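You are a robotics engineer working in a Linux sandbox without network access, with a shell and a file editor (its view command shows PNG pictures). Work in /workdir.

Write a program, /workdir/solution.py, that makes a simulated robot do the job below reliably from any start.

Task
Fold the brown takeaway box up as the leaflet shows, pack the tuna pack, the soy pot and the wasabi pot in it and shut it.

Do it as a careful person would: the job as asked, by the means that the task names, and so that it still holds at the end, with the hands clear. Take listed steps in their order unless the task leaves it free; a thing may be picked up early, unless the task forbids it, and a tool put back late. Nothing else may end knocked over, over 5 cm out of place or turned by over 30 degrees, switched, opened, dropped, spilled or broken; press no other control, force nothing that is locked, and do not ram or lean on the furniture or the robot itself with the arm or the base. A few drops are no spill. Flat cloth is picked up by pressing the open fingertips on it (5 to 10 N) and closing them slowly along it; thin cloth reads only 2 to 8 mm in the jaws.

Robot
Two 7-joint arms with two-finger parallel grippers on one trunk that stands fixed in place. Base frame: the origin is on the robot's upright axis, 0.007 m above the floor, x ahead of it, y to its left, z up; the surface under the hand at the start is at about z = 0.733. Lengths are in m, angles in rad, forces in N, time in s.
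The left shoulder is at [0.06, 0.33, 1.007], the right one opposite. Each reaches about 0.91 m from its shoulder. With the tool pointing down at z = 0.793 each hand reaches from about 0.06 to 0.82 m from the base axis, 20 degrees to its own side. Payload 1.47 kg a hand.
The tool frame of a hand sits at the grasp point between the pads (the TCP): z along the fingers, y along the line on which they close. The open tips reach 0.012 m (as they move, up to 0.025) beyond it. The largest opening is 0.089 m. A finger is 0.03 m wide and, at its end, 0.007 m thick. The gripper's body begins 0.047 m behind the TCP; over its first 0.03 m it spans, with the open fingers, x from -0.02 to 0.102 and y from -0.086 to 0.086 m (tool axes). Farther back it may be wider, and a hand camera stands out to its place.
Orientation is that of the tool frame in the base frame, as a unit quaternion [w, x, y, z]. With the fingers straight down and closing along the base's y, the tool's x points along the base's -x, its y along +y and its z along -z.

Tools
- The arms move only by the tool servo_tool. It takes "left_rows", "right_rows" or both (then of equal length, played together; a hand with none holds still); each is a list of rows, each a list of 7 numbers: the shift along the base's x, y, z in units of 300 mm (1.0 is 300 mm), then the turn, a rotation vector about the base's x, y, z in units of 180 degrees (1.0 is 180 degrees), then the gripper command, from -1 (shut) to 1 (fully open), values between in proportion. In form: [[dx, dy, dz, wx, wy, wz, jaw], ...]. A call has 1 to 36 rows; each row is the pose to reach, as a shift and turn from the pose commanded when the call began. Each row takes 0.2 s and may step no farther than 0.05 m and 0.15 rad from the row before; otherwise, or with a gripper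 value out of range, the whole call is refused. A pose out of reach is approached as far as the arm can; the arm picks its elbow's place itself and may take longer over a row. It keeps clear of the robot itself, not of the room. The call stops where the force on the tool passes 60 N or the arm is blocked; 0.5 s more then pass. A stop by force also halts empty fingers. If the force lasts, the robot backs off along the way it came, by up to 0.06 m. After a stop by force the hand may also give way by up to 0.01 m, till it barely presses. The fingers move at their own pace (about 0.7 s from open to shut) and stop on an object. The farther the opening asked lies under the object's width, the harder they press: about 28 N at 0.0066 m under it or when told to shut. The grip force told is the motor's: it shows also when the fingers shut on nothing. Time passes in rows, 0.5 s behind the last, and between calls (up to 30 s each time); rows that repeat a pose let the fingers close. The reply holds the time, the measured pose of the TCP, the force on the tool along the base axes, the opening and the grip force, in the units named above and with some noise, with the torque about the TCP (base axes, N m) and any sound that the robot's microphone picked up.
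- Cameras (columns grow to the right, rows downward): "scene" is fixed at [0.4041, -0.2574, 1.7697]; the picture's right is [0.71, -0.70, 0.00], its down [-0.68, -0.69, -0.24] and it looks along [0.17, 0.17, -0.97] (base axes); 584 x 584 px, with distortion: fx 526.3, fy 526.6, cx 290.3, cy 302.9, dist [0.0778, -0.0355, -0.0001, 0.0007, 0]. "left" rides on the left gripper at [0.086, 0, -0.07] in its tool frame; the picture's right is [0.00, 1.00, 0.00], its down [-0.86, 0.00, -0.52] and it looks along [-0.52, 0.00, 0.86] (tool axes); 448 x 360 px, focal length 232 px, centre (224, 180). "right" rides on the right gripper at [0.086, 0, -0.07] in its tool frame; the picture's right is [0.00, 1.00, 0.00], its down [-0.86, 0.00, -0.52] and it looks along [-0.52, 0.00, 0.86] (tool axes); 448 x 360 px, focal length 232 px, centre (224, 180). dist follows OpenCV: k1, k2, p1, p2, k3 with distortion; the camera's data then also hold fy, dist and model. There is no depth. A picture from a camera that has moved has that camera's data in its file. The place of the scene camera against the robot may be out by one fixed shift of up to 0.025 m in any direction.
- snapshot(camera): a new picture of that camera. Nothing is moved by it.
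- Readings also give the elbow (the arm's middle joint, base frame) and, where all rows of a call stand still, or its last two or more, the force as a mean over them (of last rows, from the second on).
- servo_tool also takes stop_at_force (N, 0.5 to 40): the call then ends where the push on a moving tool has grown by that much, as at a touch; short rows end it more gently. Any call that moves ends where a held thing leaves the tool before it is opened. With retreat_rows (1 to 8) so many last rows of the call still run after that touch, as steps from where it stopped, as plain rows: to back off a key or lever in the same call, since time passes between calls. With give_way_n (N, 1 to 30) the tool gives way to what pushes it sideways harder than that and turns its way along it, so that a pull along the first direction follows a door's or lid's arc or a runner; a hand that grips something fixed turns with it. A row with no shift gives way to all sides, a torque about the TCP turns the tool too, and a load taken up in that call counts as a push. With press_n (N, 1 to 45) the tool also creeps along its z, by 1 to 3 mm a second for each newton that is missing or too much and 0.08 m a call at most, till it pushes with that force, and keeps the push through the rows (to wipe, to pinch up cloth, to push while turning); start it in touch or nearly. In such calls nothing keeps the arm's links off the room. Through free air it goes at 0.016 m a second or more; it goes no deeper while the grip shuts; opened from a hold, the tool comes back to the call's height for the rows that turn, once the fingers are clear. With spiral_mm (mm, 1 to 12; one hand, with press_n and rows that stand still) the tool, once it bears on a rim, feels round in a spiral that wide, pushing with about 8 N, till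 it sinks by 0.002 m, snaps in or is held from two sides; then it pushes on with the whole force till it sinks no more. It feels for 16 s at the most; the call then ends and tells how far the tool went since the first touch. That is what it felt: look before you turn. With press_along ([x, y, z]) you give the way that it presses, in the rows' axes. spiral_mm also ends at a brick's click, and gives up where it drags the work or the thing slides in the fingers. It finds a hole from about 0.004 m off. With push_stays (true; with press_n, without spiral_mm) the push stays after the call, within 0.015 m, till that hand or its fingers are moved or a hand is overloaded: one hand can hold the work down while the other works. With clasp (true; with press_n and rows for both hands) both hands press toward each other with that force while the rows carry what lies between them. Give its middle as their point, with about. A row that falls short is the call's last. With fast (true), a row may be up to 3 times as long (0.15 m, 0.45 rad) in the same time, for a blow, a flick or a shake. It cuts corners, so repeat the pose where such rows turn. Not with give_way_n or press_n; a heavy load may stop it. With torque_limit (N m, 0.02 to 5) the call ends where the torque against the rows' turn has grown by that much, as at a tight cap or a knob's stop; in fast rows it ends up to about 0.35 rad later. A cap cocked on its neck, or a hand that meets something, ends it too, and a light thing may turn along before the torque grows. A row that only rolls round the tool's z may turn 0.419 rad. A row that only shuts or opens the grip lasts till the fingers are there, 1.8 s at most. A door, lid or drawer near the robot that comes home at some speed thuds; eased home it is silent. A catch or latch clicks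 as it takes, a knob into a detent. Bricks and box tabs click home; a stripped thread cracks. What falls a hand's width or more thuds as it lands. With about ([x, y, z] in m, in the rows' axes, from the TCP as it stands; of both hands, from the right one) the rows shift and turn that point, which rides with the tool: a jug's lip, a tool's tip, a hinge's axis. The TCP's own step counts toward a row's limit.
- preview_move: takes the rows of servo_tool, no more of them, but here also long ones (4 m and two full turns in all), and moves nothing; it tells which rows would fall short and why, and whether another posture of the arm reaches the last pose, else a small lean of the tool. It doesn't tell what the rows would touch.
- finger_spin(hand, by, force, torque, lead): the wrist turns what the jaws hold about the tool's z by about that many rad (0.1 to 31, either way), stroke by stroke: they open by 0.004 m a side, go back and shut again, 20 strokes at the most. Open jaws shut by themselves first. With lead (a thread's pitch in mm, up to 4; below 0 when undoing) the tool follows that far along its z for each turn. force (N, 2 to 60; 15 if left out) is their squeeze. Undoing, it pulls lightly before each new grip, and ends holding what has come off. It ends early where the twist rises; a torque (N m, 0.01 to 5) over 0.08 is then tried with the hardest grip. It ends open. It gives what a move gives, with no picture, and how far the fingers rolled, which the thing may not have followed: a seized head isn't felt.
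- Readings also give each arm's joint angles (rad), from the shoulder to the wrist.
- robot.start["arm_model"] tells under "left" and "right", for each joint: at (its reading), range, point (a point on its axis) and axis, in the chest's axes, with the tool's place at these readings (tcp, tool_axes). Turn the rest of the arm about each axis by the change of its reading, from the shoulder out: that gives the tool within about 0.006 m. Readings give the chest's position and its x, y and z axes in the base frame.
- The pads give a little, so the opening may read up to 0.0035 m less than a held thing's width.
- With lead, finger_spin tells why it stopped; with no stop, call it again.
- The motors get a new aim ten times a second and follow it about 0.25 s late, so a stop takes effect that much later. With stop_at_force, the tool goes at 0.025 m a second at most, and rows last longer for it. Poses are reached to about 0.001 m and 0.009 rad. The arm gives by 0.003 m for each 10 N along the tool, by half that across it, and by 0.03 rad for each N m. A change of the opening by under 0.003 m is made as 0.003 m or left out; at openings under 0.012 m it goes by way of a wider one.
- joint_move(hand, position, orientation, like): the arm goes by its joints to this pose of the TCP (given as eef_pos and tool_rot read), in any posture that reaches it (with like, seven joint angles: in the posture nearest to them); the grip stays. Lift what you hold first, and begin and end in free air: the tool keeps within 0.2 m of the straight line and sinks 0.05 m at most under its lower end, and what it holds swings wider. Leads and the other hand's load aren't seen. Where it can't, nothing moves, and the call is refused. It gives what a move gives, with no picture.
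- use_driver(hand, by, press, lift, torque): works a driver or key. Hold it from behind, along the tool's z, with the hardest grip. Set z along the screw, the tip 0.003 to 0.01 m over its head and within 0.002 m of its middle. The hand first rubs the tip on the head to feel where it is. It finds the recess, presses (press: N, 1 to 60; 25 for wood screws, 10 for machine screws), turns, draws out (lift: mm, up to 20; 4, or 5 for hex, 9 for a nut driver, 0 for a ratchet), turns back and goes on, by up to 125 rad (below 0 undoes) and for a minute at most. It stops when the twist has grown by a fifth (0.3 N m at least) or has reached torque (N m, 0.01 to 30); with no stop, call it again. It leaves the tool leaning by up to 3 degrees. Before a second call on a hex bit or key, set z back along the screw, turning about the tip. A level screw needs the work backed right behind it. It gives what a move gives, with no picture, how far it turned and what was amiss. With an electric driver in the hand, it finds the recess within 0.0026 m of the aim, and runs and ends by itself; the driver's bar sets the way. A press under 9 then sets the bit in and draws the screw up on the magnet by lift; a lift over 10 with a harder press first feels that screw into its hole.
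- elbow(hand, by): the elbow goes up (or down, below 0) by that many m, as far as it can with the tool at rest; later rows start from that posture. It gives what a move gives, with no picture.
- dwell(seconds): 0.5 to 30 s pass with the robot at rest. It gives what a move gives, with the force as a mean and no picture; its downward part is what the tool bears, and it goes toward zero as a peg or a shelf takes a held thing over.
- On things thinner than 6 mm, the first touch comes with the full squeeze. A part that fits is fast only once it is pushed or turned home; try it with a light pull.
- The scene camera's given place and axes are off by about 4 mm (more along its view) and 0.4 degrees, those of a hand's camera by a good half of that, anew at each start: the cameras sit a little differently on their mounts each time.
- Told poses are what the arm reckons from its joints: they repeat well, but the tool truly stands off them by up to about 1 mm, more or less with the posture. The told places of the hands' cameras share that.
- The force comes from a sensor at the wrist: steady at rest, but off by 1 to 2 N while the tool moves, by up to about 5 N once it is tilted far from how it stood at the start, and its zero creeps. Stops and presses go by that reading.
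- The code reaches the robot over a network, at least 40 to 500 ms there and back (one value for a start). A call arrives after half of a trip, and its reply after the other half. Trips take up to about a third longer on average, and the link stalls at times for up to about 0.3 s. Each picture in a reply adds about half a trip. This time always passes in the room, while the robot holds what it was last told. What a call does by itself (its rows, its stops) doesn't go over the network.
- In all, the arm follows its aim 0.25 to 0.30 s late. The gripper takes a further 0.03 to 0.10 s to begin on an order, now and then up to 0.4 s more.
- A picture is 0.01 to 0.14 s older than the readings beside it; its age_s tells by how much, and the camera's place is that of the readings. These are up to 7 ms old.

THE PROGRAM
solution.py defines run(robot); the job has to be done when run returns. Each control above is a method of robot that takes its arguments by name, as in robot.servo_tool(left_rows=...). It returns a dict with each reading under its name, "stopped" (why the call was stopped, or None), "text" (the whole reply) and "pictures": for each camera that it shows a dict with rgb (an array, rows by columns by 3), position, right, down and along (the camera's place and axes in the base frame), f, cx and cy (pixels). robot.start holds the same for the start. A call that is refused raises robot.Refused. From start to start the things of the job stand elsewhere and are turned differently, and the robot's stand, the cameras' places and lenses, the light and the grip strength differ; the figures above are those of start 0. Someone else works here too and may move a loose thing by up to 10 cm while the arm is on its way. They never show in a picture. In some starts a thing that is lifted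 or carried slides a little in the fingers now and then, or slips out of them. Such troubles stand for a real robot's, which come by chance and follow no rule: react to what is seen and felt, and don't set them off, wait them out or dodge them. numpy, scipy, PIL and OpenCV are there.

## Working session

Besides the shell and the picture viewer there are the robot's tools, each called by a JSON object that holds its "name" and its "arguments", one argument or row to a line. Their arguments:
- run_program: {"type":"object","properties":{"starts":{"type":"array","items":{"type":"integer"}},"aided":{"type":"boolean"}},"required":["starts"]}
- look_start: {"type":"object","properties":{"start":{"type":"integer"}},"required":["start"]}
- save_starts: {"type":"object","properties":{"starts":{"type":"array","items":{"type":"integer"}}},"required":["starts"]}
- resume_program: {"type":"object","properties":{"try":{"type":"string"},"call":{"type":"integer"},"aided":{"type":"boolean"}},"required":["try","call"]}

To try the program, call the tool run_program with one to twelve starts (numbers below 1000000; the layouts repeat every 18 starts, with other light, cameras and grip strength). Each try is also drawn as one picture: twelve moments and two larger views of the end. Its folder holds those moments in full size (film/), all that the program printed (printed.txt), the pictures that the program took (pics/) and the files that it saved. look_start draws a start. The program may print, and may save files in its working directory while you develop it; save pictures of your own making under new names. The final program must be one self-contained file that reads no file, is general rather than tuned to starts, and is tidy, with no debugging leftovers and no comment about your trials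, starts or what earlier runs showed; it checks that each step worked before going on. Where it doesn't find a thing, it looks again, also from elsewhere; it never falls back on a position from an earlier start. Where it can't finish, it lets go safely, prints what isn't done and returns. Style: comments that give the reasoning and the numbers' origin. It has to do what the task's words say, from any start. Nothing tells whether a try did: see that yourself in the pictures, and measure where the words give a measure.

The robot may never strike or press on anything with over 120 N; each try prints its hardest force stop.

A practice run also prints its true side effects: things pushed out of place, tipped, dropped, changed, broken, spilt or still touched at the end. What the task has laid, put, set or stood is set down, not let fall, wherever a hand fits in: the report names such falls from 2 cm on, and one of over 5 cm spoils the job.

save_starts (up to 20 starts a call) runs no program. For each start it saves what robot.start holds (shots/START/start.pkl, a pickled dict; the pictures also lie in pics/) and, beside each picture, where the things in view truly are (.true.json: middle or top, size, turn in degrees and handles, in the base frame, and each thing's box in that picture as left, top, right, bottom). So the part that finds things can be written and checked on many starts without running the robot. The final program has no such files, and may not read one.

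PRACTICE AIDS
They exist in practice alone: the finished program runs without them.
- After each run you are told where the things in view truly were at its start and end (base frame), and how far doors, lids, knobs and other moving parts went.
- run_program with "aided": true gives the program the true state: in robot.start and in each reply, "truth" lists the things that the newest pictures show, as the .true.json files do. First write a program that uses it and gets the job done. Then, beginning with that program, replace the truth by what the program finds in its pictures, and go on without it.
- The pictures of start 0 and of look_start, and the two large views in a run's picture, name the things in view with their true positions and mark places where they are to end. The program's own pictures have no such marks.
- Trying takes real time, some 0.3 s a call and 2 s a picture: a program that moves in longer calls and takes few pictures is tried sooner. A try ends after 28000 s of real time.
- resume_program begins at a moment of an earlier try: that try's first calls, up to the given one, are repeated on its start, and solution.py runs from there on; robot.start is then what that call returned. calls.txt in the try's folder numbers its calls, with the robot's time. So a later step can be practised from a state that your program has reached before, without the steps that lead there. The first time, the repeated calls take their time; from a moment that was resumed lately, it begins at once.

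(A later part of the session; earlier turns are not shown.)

```bash
cd /workdir && ls && ls src && wc -l src/* && cat mk L && cat src/a_geom.py
```

```text
L
L2
bak
dev
ed.py
kin.py
mk
mont.py
pics
rect.py
runs
shots
solution.py
src
start0
t_draw.py
t_f.py
t_ik.py
t_it.py
t_out.py
t_out2.py
t_reach.py
t_v1.py
tab.py
tab2.py
v
a_geom.py
b_vision.py
c_arms.py
d_job.py
e_fold.py
f_pack.py
g_run.py
z_dev.py
  205 src/a_geom.py
  227 src/b_vision.py
  141 src/c_arms.py
  164 src/d_job.py
  346 src/e_fold.py
   88 src/f_pack.py
   11 src/g_run.py
   73 src/z_dev.py
 1255 total
#!/usr/bin/env python3
"""mk [last] [try first]: dev build; mk final: clean build"""
import sys,glob,base64,pickle
a=sys.argv[1:]
src=''.join(open(f).read() for f in sorted(glob.glob('/workdir/src/[a-y]*.py')))
if a==['final']:
    src=''.join(l for l in src.splitlines(True) if not l.rstrip().endswith('#DEV'))
else:
    last=a[0] if a else None; st=first=None
    if len(a)>1:
        first=a[2]; d=glob.glob(f'/workdir/runs/{a[1]}*')[0]; b=open(f'{d}/state_{first}.pkl','rb').read(); st=base64.b64encode(b); print(d,'call',pickle.loads(b)[0])
    src+=open('/workdir/src/z_dev.py').read()+f'STATE={st!r}\nFIRST={first!r}\nLAST={last!r}\n'
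compile(src,'solution.py','exec'); open('/workdir/solution.py','w').write(src)
#!/bin/bash
# L [fromstep] [grep] [width]
n=${N:-$(ls runs | tail -1 | cut -c1-3)}; for d in runs/${n}*; do echo $d; sed -n "/^== ${1:-}/,\$p" $d/log.txt | grep -e "${2:-.}" | sed -e 's/stopped in row \([0-9]*\) (\(.\).* hand): the held thing.*/held \2 \1/' -e 's/ +-([^)]*)//' -e 's/ w0.0//g' -e 's/\(^== .* t [0-9]*\).*/\1/' | cut -c1-${3:-200}; done
"""Fold the takeaway box, pack the tuna pack, the soy pot and the wasabi pot, and shut it.

The card springs back: a crease keeps about 0.6 of the angle it was bent to. Panels that have
to stand by themselves are therefore bent far past the upright, one hand holding the work while
the other folds. One lid wing is left springy on purpose: its friction keeps the lid shut.

Lengths are in m, angles in degrees. The box's own axes have their origin on the table under the
middle of its floor, with x to its far side, y to its front wall and z up.
"""
import re
from typing import NamedTuple

import cv2
import numpy as np
from scipy.optimize import least_squares
from scipy.spatial.transform import Rotation

X, Y, Z = np.eye(3)
HANDS = ("left", "right")
CAMERAS = HANDS + ("scene",)


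class Trouble(Exception):
    """A step did not come out as it should."""


# ---------------------------------------------------------------------------------- geometry

def sind(angle):
    return np.sin(np.radians(angle))


def cosd(angle):
    return np.cos(np.radians(angle))


def unit(v):
    return np.asarray(v, float) / np.linalg.norm(v, axis=-1, keepdims=True)


def dot(a, b):
    return np.sum(a * b, axis=-1)


def wrap(angle, period=360):
    return (angle + period / 2) % period - period / 2


def rot(axis, angle):
    return cv2.Rodrigues(unit(axis) * np.radians(angle))[0]


def raised(direction, angle):
    """A level direction turned upward."""
    return direction * cosd(angle) + Z * sind(angle)


def frame(fingers, camera):
    """Tool axes with the fingers pointing one way and the hand's camera to one side."""
    z = unit(fingers)
    x = unit(camera - z * (camera @ z))
    return np.column_stack([x, np.cross(z, x), z])


def leaning(toward, angle, camera):
    """Tool axes with the fingers down and the wrist leaning over toward a side."""
    return frame(-Z * cosd(angle) - unit(toward) * sind(angle), camera)


def tip_length(opening):
    """How far the fingertips reach past the TCP: they swing on links 55 mm long."""
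    return np.sqrt(0.055 ** 2 - (opening / 2 - 0.009) ** 2) - 0.0295


class Pose(NamedTuple):
    """Place of the TCP, tool axes and opening of one hand."""
    p: np.ndarray
    R: np.ndarray
    w: float

    def shifted(self, by):
        return self._replace(p=self.p + by)

    def opened(self, w):
        return self._replace(w=w)

    def swung(self, pivot, axis, angle):
        turn = rot(axis, angle)
        return Pose(pivot + turn @ (self.p - pivot), turn @ self.R, self.w)

    def tips(self):
        return self.p + self.R[:, 2] * tip_length(self.w)


def tips_at(point, R, w=0.0, spot=(0, 0)):
    """The pose that brings a spot of the fingertips (tool x, y from their middle) to a point."""
    return Pose(point - R @ [*spot, tip_length(w)], R, w)


# ----------------------------------------------------------------------------------- the box

# The cut of the blank, measured on pictures of it; its scale is fitted anew in each run.
CARD = 0.003
SIDE_X, END_Y, EAR_Y = 0.0865, 0.0915, 0.088      # creases round the floor, and of the ears
WALL, LID, WING_X, TUCK = 0.0512, 0.1728, 0.082, 0.042   # TUCK: depth of the wings and the flap
RIM = WALL + CARD
NEAR, FAR = -1, 1
SIDE_NAME = {NEAR: "near", FAR: "far"}


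class Panel(NamedTuple):
    parent: str
    outward: np.ndarray     # across its crease, in the flat blank
    crease: float           # how far out that crease lies
    outline: np.ndarray     # convex, counter-clockwise


def cut_blank():
    def panel(parent, outward, crease, corners):
        hull = cv2.convexHull(np.float32(corners))[:, 0]
        return Panel(parent, outward, crease, np.column_stack([hull, np.full(len(hull), CARD / 2)]))

    def strip(parent, way, y0, y1, half0, half1):
        corners = [(s * half, way * y) for s in (-1, 1) for half, y in ((half0, y0), (half1, y1))]
        return panel(parent, way * Y, y0, corners)

    top, end = END_Y + WALL, END_Y + WALL + LID
    panels = {"floor": strip("", 1, -END_Y, END_Y, SIDE_X, SIDE_X),
              "front": strip("floor", 1, END_Y, top, SIDE_X, SIDE_X),
              "top": strip("front", 1, top, 0.1494, 0.084, 0.084),
              "inner": strip("top", 1, 0.1494, 0.198, 0.084, 0.0815),
              "back": strip("floor", -1, END_Y, top, SIDE_X, SIDE_X),
              "lid": strip("back", -1, top, end, WING_X, WING_X),
              "flap": strip("lid", -1, end, end + TUCK, 0.077, 0.066)}
    ear = np.array([(0.089, EAR_Y), (0.089, 0.1465), (0.124, 0.1465), (0.135, 0.126), (0.135, EAR_Y)])
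    wing = np.array([(WING_X, 0.149), (0.092, 0.153), (0.102, 0.162), (0.113, 0.175),
                     (0.124, 0.194), (0.124, 0.295), (WING_X, 0.309)])
    for s, name in SIDE_NAME.items():
        corners = [(s * x, y) for x in (SIDE_X, SIDE_X + WALL) for y in (-EAR_Y, EAR_Y)]
        panels[name + " side"] = panel("floor", s * X, SIDE_X, corners)
        panels[name + " front ear"] = panel(name + " side", Y, EAR_Y, ear * (s, 1))
        panels[name + " back ear"] = panel(name + " side", -Y, EAR_Y, ear * (s, -1))
        panels[name + " wing"] = panel("lid", s * X, WING_X, wing * (s, -1))
    return panels


def sample_edges(panels, gap=0.005):
    """Points along all edges of all panels: the panel's number, the place, the edge's direction."""
    numbers, places, directions = [], [], []
    for number, panel in enumerate(panels.values()):
        for a, b in zip(panel.outline, np.roll(panel.outline, -1, axis=0)):
            count = int(np.linalg.norm(b - a) / gap)
            for t in (np.arange(count) + 0.5) / count:
                numbers.append(number)
                places.append(a + (b - a) * t)
                directions.append(unit(b - a))
    return np.array(numbers), np.array(places), np.array(directions)


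PANELS = cut_blank()
EDGE_PANEL, EDGE_PLACE, EDGE_DIRECTION = sample_edges(PANELS)


class Box(dict):
    """What is known of the box: x, y, yaw, the table's z, its scale and the angle of each crease."""

    def axes(self):
        return rot(Z, self["yaw"])

    def point(self, p):
        return [self["x"], self["y"], self["z"]] + self["scale"] * np.asarray(p, float) @ self.axes().T

    def local(self, p):
        return (p - self.point([0, 0, 0])) @ self.axes() / self["scale"]

    def placements(self):
        """For each panel the matrix and shift that take it from the flat blank to the base frame."""
        placed = {"floor": (self["scale"] * self.axes(), self.point([0, 0, 0]))}
        for name, panel in PANELS.items():
            if panel.parent:
                M, shift = placed[panel.parent]
                fold = rot(np.cross(panel.outward, Z), self[name])
                crease = panel.outward * panel.crease + Z * CARD / 2
                placed[name] = (M @ fold, shift + M @ (crease - fold @ crease))
        return placed

    def edges(self):
        """The edge samples in the base frame: places, directions and their panels' normals."""
        M, shift = (np.array(part)[EDGE_PANEL] for part in zip(*self.placements().values()))
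        return (np.einsum("nij,nj->ni", M, EDGE_PLACE) + shift,
                np.einsum("nij,nj->ni", M, EDGE_DIRECTION), M[:, :, 2])

    def covers(self, eye, points):
        """Whether the lines of sight from the eye through the points meet card."""
        met = np.zeros(len(points), bool)
        for name, (M, shift) in self.placements().items():
            back = np.linalg.inv(M)
            origin, rays = back @ (eye - shift), (points - eye) @ back.T
            reach = (CARD / 2 - origin[2]) / (rays[:, 2] + 1e-12)
            outline = PANELS[name].outline
            inward = np.cross(Z, np.roll(outline, -1, axis=0) - outline)
            depth = (origin + reach[:, None] * rays) @ inward.T - dot(outline, inward)
            met |= (reach > 0) & (depth >= 0).all(axis=1)
        return met
```

```bash
cd /workdir && cat src/c_arms.py src/d_job.py
```

```text
# -------------------------------------------------------------------------------------- arms

FINGER_WIDE, FINGER_THICK = 0.015, 0.007    # half a finger's width; its thickness at the tip
STIFFNESS = 1700                            # N/m by which an arm gives way, at its stiffest
SHOULDER = {"left": np.array([0.06, 0.33]), "right": np.array([0.06, -0.33])}


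def turn_between(a, b):
    return Rotation.from_matrix(b.R @ a.R.T).as_rotvec()


def between(a, b, t):
    turn = Rotation.from_rotvec(turn_between(a, b) * t).as_matrix()
    return Pose(a.p + (b.p - a.p) * t, turn @ a.R, a.w + (b.w - a.w) * t)


def straight_rows(start, end, step, turn):
    """Rows that take both hands from one pair of poses to the next in short enough steps."""
    count = max(max(np.linalg.norm(end[h].p - start[h].p) / step,
                    np.linalg.norm(turn_between(start[h], end[h])) / turn) for h in HANDS)
    count = max(1, int(np.ceil(count)))
    return [{h: between(start[h], end[h], (i + 1) / count) for h in HANDS} for i in range(count)]


class Arms:
    """Moves the hands through poses, and keeps track of where they are aimed and what they feel."""

    def __init__(self, robot):
        self.robot, self.reply = robot, robot.start
        self.aim = {hand: self.measured(hand) for hand in HANDS}
        self.told = dict(self.aim)      # what the robot counts rows from; a stop resets it
        self.zero = {hand: np.zeros(3) for hand in HANDS}
        self.clicks = 0

    def measured(self, hand):
        w, x, y, z = self.reply[hand + "_tool_rot"]
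        return Pose(np.array(self.reply[hand + "_eef_pos"]), Rotation.from_quat([x, y, z, w]).as_matrix(),
                    self.reply[hand + "_opening"])

    def force(self, hand):
        return np.array(self.reply[hand + "_ft_force"]) - self.zero[hand]

    def tare(self, hand):
        """The force reading drifts with the hand's tilt, so it is zeroed in free air before use."""
        self.zero[hand] = np.array(self.reply[hand + "_ft_force"])

    def relaxed(self, hand):
        """Where the hand truly is, without the push that its aim adds."""
        return self.measured(hand).opened(self.aim[hand].w)

    def move(self, ways, step=0.04, turn=0.13, rest=0.0, touch=None):
        """Takes each hand in `ways` through its poses, leg by leg together, and rests there for
        some seconds. A hand without poses keeps its aim, and so its push. With `touch` (N) the
        move ends at a touch, and tells whether there was one."""
        moving = list(ways)
        ways = {h: [way] if isinstance(way, Pose) else list(way) for h, way in {**self.aim, **ways}.items()}
        rows = [self.aim]
        for leg in range(max(map(len, ways.values()))):
            end = {hand: way[min(leg, len(way) - 1)] for hand, way in ways.items()}
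            rows += straight_rows(rows[-1], end, step, turn)
        rows = rows[1:] + rows[-1:] * round(rest / 0.2)
        while rows:
            rows = straight_rows(self.told, rows[0], 0.049, 0.149) + rows[1:]
            done, stopped = self.play(rows[:36], touch)
            if "as much as was asked" in stopped:
                self.aim.update({hand: self.told[hand] for hand in moving})
                return True
            if stopped and "held thing" not in stopped:     # the steps check their grips themselves
                self.aim = dict(self.told)
                raise Trouble(stopped)
            rows = rows[done:]
            if stopped:     # the stop has taken all push away: it is built up again first
                rows = [self.aim] * 3 + rows
        return False

    def play(self, rows, touch):
        """One call of the servo tool; gives how many rows ran and why it stopped."""
        arguments = {"stop_at_force": touch} if touch else {}
        for hand, told in self.told.items():
            arguments[hand + "_rows"] = [
                np.r_[(row[hand].p - told.p) / 0.3, turn_between(told, row[hand]) / np.pi,
                      np.clip(row[hand].w / 0.0445 - 1, -1, 1)].tolist() for row in rows]
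        self.reply = self.robot.servo_tool(**arguments)
        text, stopped = self.reply["text"], self.reply["stopped"] or ""
        self.clicks += sum(line.count("click") for line in text.splitlines() if line.startswith("heard"))
        stopped = stopped or "".join(re.findall(r".*out of reach.*", text))
        row = re.search(r"row (\d+)", stopped)
        done = int(row.group(1)) if row else len(rows)
        self.aim = dict(rows[done - 1])
        self.told = {hand: self.relaxed(hand) if stopped else self.aim[hand] for hand in HANDS}
        return done, stopped

    def go(self, hand, way, **how):
        return self.move({hand: way}, **how)

    def rise(self, hand, by, **how):
        self.go(hand, self.relaxed(hand).shifted(by * Z), **how)

    def grip(self, hand, w):
        """Sets the opening, and gives the one that the fingers reach."""
        self.go(hand, self.aim[hand].opened(w), rest=0.8)
        return self.measured(hand).w

    def push(self, forces):
        """Aims hands that are in touch so much deeper that they push with these forces."""
        for _ in range(2):
            self.move({hand: self.aim[hand].shifted((wanted + self.force(hand)) / STIFFNESS)
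                       for hand, wanted in forces.items()}, step=0.005, rest=0.4)

    def touch_down(self, hand, pose, above=0.015):
        """Lowers the hand onto what should be at this pose; gives how much higher it was met."""
        self.go(hand, pose.shifted(above * Z), rest=0.4)
        self.tare(hand)
        while self.go(hand, pose.shifted(-max(0.01, 0.8 * above) * Z), step=0.0015, touch=2):
            height = self.measured(hand).p[2] - pose.p[2]
            # The force is unsteady in motion; a true touch still shows at rest, a little deeper.
            self.go(hand, pose.shifted((height - 0.0012) * Z), rest=0.2)
            if self.force(hand)[2] > 1:
                return height
        raise Trouble(f"the {hand} hand met nothing where it was to touch down")

    def press(self, hand, pose, force=20, above=0.015):
        self.touch_down(hand, pose, above)
        self.push({hand: -force * Z})

    def unwind(self, hand, pose):
        """Goes to a pose in the plain posture, elbow up and no twist in the arm, from which all
        the later moves stay inside the joints' ranges."""
        side = 1 if hand == "right" else -1
        dx, dy = pose.p[:2] - SHOULDER[hand]
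        heading = np.arctan2(dy, dx)
        roll = wrap(np.arctan2(pose.R[1, 0], pose.R[0, 0]) - heading, 2 * np.pi)
        self.reply = self.robot.joint_move(
            hand=hand, position=pose.p.tolist(),
            orientation=np.roll(Rotation.from_matrix(pose.R).as_quat(), 1).tolist(),
            like=np.array([side * heading, 0.2, 0, 1.9, 0, 1.0, -side * roll]).tolist())
        self.aim[hand] = self.told[hand] = self.relaxed(hand)
        if self.reply["stopped"]:
            raise Trouble(self.reply["stopped"])


# --------------------------------------------------------------------------------------- job

TABLE_GUESS = 0.74          # the table's height as told, till it has been touched
CAMERA_ON_HAND = np.array([0.086, 0, -0.07])
TIP_GIVE = 0.0007           # how far the fingertips give before a touch is felt
TRAY_FLOOR, GOODS_HEIGHT = 0.004, 0.02

# How the hands stand at the box. The left one works from the front and the right one from the
# lid's end, leaning apart so that both fit over it.
LEFT_HOLDING = leaning(Y, 45, -Y)
LEFT_FOLDING = leaning(Y, 22, X)
LEFT_UPRIGHT = leaning(Y, 0, X)
RIGHT_HOLDING = leaning(-Y, 20, -Y)
RIGHT_FOLDING = leaning(-Y, 10, -Y)
RIGHT_UPRIGHT = leaning(-Y, 0, -Y)


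def looking_down(eye, heading):
    """The pose that puts a hand's camera at a point, on the given side of the hand; the lean
    takes up most of the camera's slant."""
    camera = rot(Z, heading) @ X
    R = leaning(-camera, 20, camera)
    return Pose(eye - R @ CAMERA_ON_HAND, R, 0.0)


class Job:
    def __init__(self, robot):
        self.robot, self.arms = robot, Arms(robot)
        self.mounts = {camera: np.zeros(6) for camera in MOUNT_PLAY}
        self.box = Box(dict.fromkeys(PANELS, 0.0), x=0.55, y=-0.1, z=TABLE_GUESS, yaw=0.0, scale=1.0)
        self.creases = {}       # crease: the angle it should rest at, and how far that may be out
        self.cameras = HANDS    # the scene camera is of no use till its true place is known
        self.grey = {}          # camera: the table's colour in it

    def at(self, point, R, w=0.0, spot=(0, 0)):
        """A pose of the fingertips, given in the box's axes."""
        return tips_at(self.box.point(point), self.box.axes() @ R, w, spot)

    def way(self, direction):
        return self.box.axes() @ direction

    # ---------------------------------------------------------------------------- looking

    def look(self, cameras):
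        return [View(camera, self.robot.snapshot(camera=camera)["pictures"][camera], self.mounts)
                for camera in cameras]

    def expect(self, angle, play, *creases):
        self.creases.update(dict.fromkeys(creases, (angle, play)))

    def locate(self):
        """Finds the box anew near where it was."""
        views = self.look(self.cameras)
        self.box.update({name: angle for name, (angle, _) in self.creases.items()})
        dev.keep(self, views)  #DEV
        play = {"x": 0.02, "y": 0.02, "yaw": 5, **{name: p for name, (_, p) in self.creases.items()}}
        search_box(self.box, views, 0.04, 10)
        doubt = fit_box(self.box, views, play)
        dev.located(self, doubt)  #DEV
        return views

    def folded(self, angle, play, *creases):
        """Looks whether panels that were to come to this angle have truly left their places."""
        before = Box(self.box)
        self.expect(angle, play, *creases)
        views = self.locate()
        stayed = [name for name in creases if shows_at(self.box, views, name, before[name])]
        for name in stayed:
            self.expect(before[name], 15, name)
        return not stayed

    def survey(self):
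        """Finds the blank, the goods and the table's edge, and from them the place to work at."""
        poses = {"left": looking_down([0.58, 0.17, TABLE_GUESS + 0.43], 0),
                 "right": looking_down([0.56, -0.3, TABLE_GUESS + 0.43], 0)}
        for hand in HANDS:
            self.arms.unwind(hand, poses[hand])
        self.arms.move(poses, rest=0.6)
        views = self.look(CAMERAS)
        search_box(self.box, views[:2], 0.3, 180)
        fit_box(self.box, views[:2], {"x": 0.02, "y": 0.02, "z": 0.02, "yaw": 5})
        self.box["yaw"] = wrap(self.box["yaw"])
        dev.located(self, None)  #DEV
        for view in views:
            _, places, _, out, _ = outline_in(view, self.box)
            self.grey[view.camera] = np.nanmedian(view.sample(view.rgb, (places + 0.02 * out)[None])[0], axis=0)
        self.front = table_front(views, self.box["z"])
        level = self.box["z"] + TRAY_FLOOR + GOODS_HEIGHT / 2
        self.goods = find_goods(views[0], np.array([0.55, 0.15, level]), 0.3, self.grey["left"])
        dev.goods(self.goods)  #DEV
        # The goods lie in a row on a tray that reaches about 0.085 m to either side of them and
        # 0.055 m beyond.
        ends = [self.goods[name].middle for name in (TUNA, WASABI)]
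        row = unit(ends[1] - ends[0])
        self.tray_y = min(end[1] for end in ends) - 0.055 * abs(row[1]) - 0.085 * abs(row[0])
        dev.say("front", self.front, "tray", self.tray_y)  #DEV

    def work_place(self, y, behind_edge):
        edge = self.front[0] + self.front[1] * y
        return np.array([np.clip(0.46, edge + behind_edge, edge + 0.22), y, 0.0])

    def place_blank(self):
        """Slides the blank square to the robot and clear of the tray, where both arms reach it.
        A fingertip in each of two opposite notches cages it, however slippery it is."""
        goal = self.work_place(min(-0.15, self.tray_y - 0.23), 0.135)
        # For each hand: the notch, a spot on the card beside it, the way out of it, the tool's axes.
        notches = {"left": ([-0.0855, 0.163, 0], [-0.09, 0.115, CARD], [-0.01, 0.01, 0], leaning(-X, 0, -Y)),
                   "right": ([0.115, -0.163, 0], [0.11, -0.115, CARD], [0.014, -0.008, 0], leaning(-X, 14, -Y))}
        spots = {"left": (0, -FINGER_THICK), "right": (0, FINGER_THICK)}
        for _ in range(3):
            start = np.array([self.box[key] for key in ("x", "y", "yaw")])
            cards = {hand: self.at(card, R, 0, spots[hand]) for hand, (_, card, _, R) in notches.items()}
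            self.arms.move({hand: card.shifted(0.05 * Z) for hand, card in cards.items()})
            heights = {hand: self.arms.touch_down(hand, card, 0.02) for hand, card in cards.items()}
            dev.log("touch", "both", np.array(list(heights.values())) * 1000)  #DEV
            ways = {}
            for hand, (notch, _, out, R) in notches.items():
                # The tips are rounded, and ride up on the card unless they bear on the table.
                seated = self.at(notch, R, 0, spots[hand]).shifted((heights[hand] - 0.0015) * Z)
                beside = seated.shifted(self.way(out))
                ways[hand] = [cards[hand].shifted(0.012 * Z), beside.shifted(0.012 * Z), beside, beside, seated]
            self.arms.move(ways, step=0.007, rest=0.4)
            dev.log("caged", "both")  #DEV
            self.box["z"] += heights["left"] + TIP_GIVE
            ways = {hand: [] for hand in HANDS}
            for t in np.linspace(0, 1, 9)[1:]:
                x, y, yaw = start + (goal - start) * t
                # The front corners are drawn back from the tray first, and then kept off it.
                over = y + 0.2 * cosd(yaw) + 0.1 * abs(sind(yaw)) - (self.tray_y - 0.02)
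                y -= max(over, 0) * min(1, 3 * t)
                for hand in HANDS:
                    turned = self.arms.aim[hand].swung(self.box.point([0, 0, 0]), Z, yaw - start[2])
                    ways[hand].append(turned.shifted([x - start[0], y - start[1], 0]))
            self.arms.move(ways, step=0.012, rest=0.4)
            dev.log("dragged", "both")  #DEV
            self.arms.move({hand: self.arms.relaxed(hand).shifted(0.01 * Z) for hand in HANDS}, step=0.008)
            self.box.update(zip(("x", "y", "yaw"), goal))
            self.overlook(0.3, -45, 0)
            self.locate()
            dev.say("goal", goal)  #DEV
            if np.hypot(self.box["x"] - goal[0], self.box["y"] - goal[1]) < 0.012 and abs(self.box["yaw"]) < 3:
                return
        raise Trouble("the blank would not slide to the work place")

    def overlook(self, height, left_heading, right_heading):
        self.arms.move({"left": looking_down(self.box.point([0, 0.13, height]), left_heading),
                        "right": looking_down(self.box.point([0, -0.26, height]), right_heading)}, rest=0.6)

    def calibrate(self):
        """Seen from two heights and two sides, the flat blank shows how the cameras truly sit."""
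        views = []
        for stand in ((0.3, -45, 0), (0.2, 10, 60), (0.2, -100, -90)):
            self.overlook(*stand)
            views += self.look(CAMERAS)
        dev.keep(self, views)  #DEV
        seen = Box(self.box)
        search_box(seen, views[2::3], 0.04, 0)
        self.mounts["scene"][:3] = views[2].axes @ (self.box.point([0, 0, 0]) - seen.point([0, 0, 0]))
        fit_box(self.box, views, {"x": 0.02, "y": 0.02, "z": 0.0005, "yaw": 5, "scale": 0.02}, calibrate=True)
        self.cameras = CAMERAS
        dev.located(self, None)  #DEV
        dev.say(self.box["scale"], {k: np.round(v * 1000, 1) for k, v in self.mounts.items()})  #DEV
```

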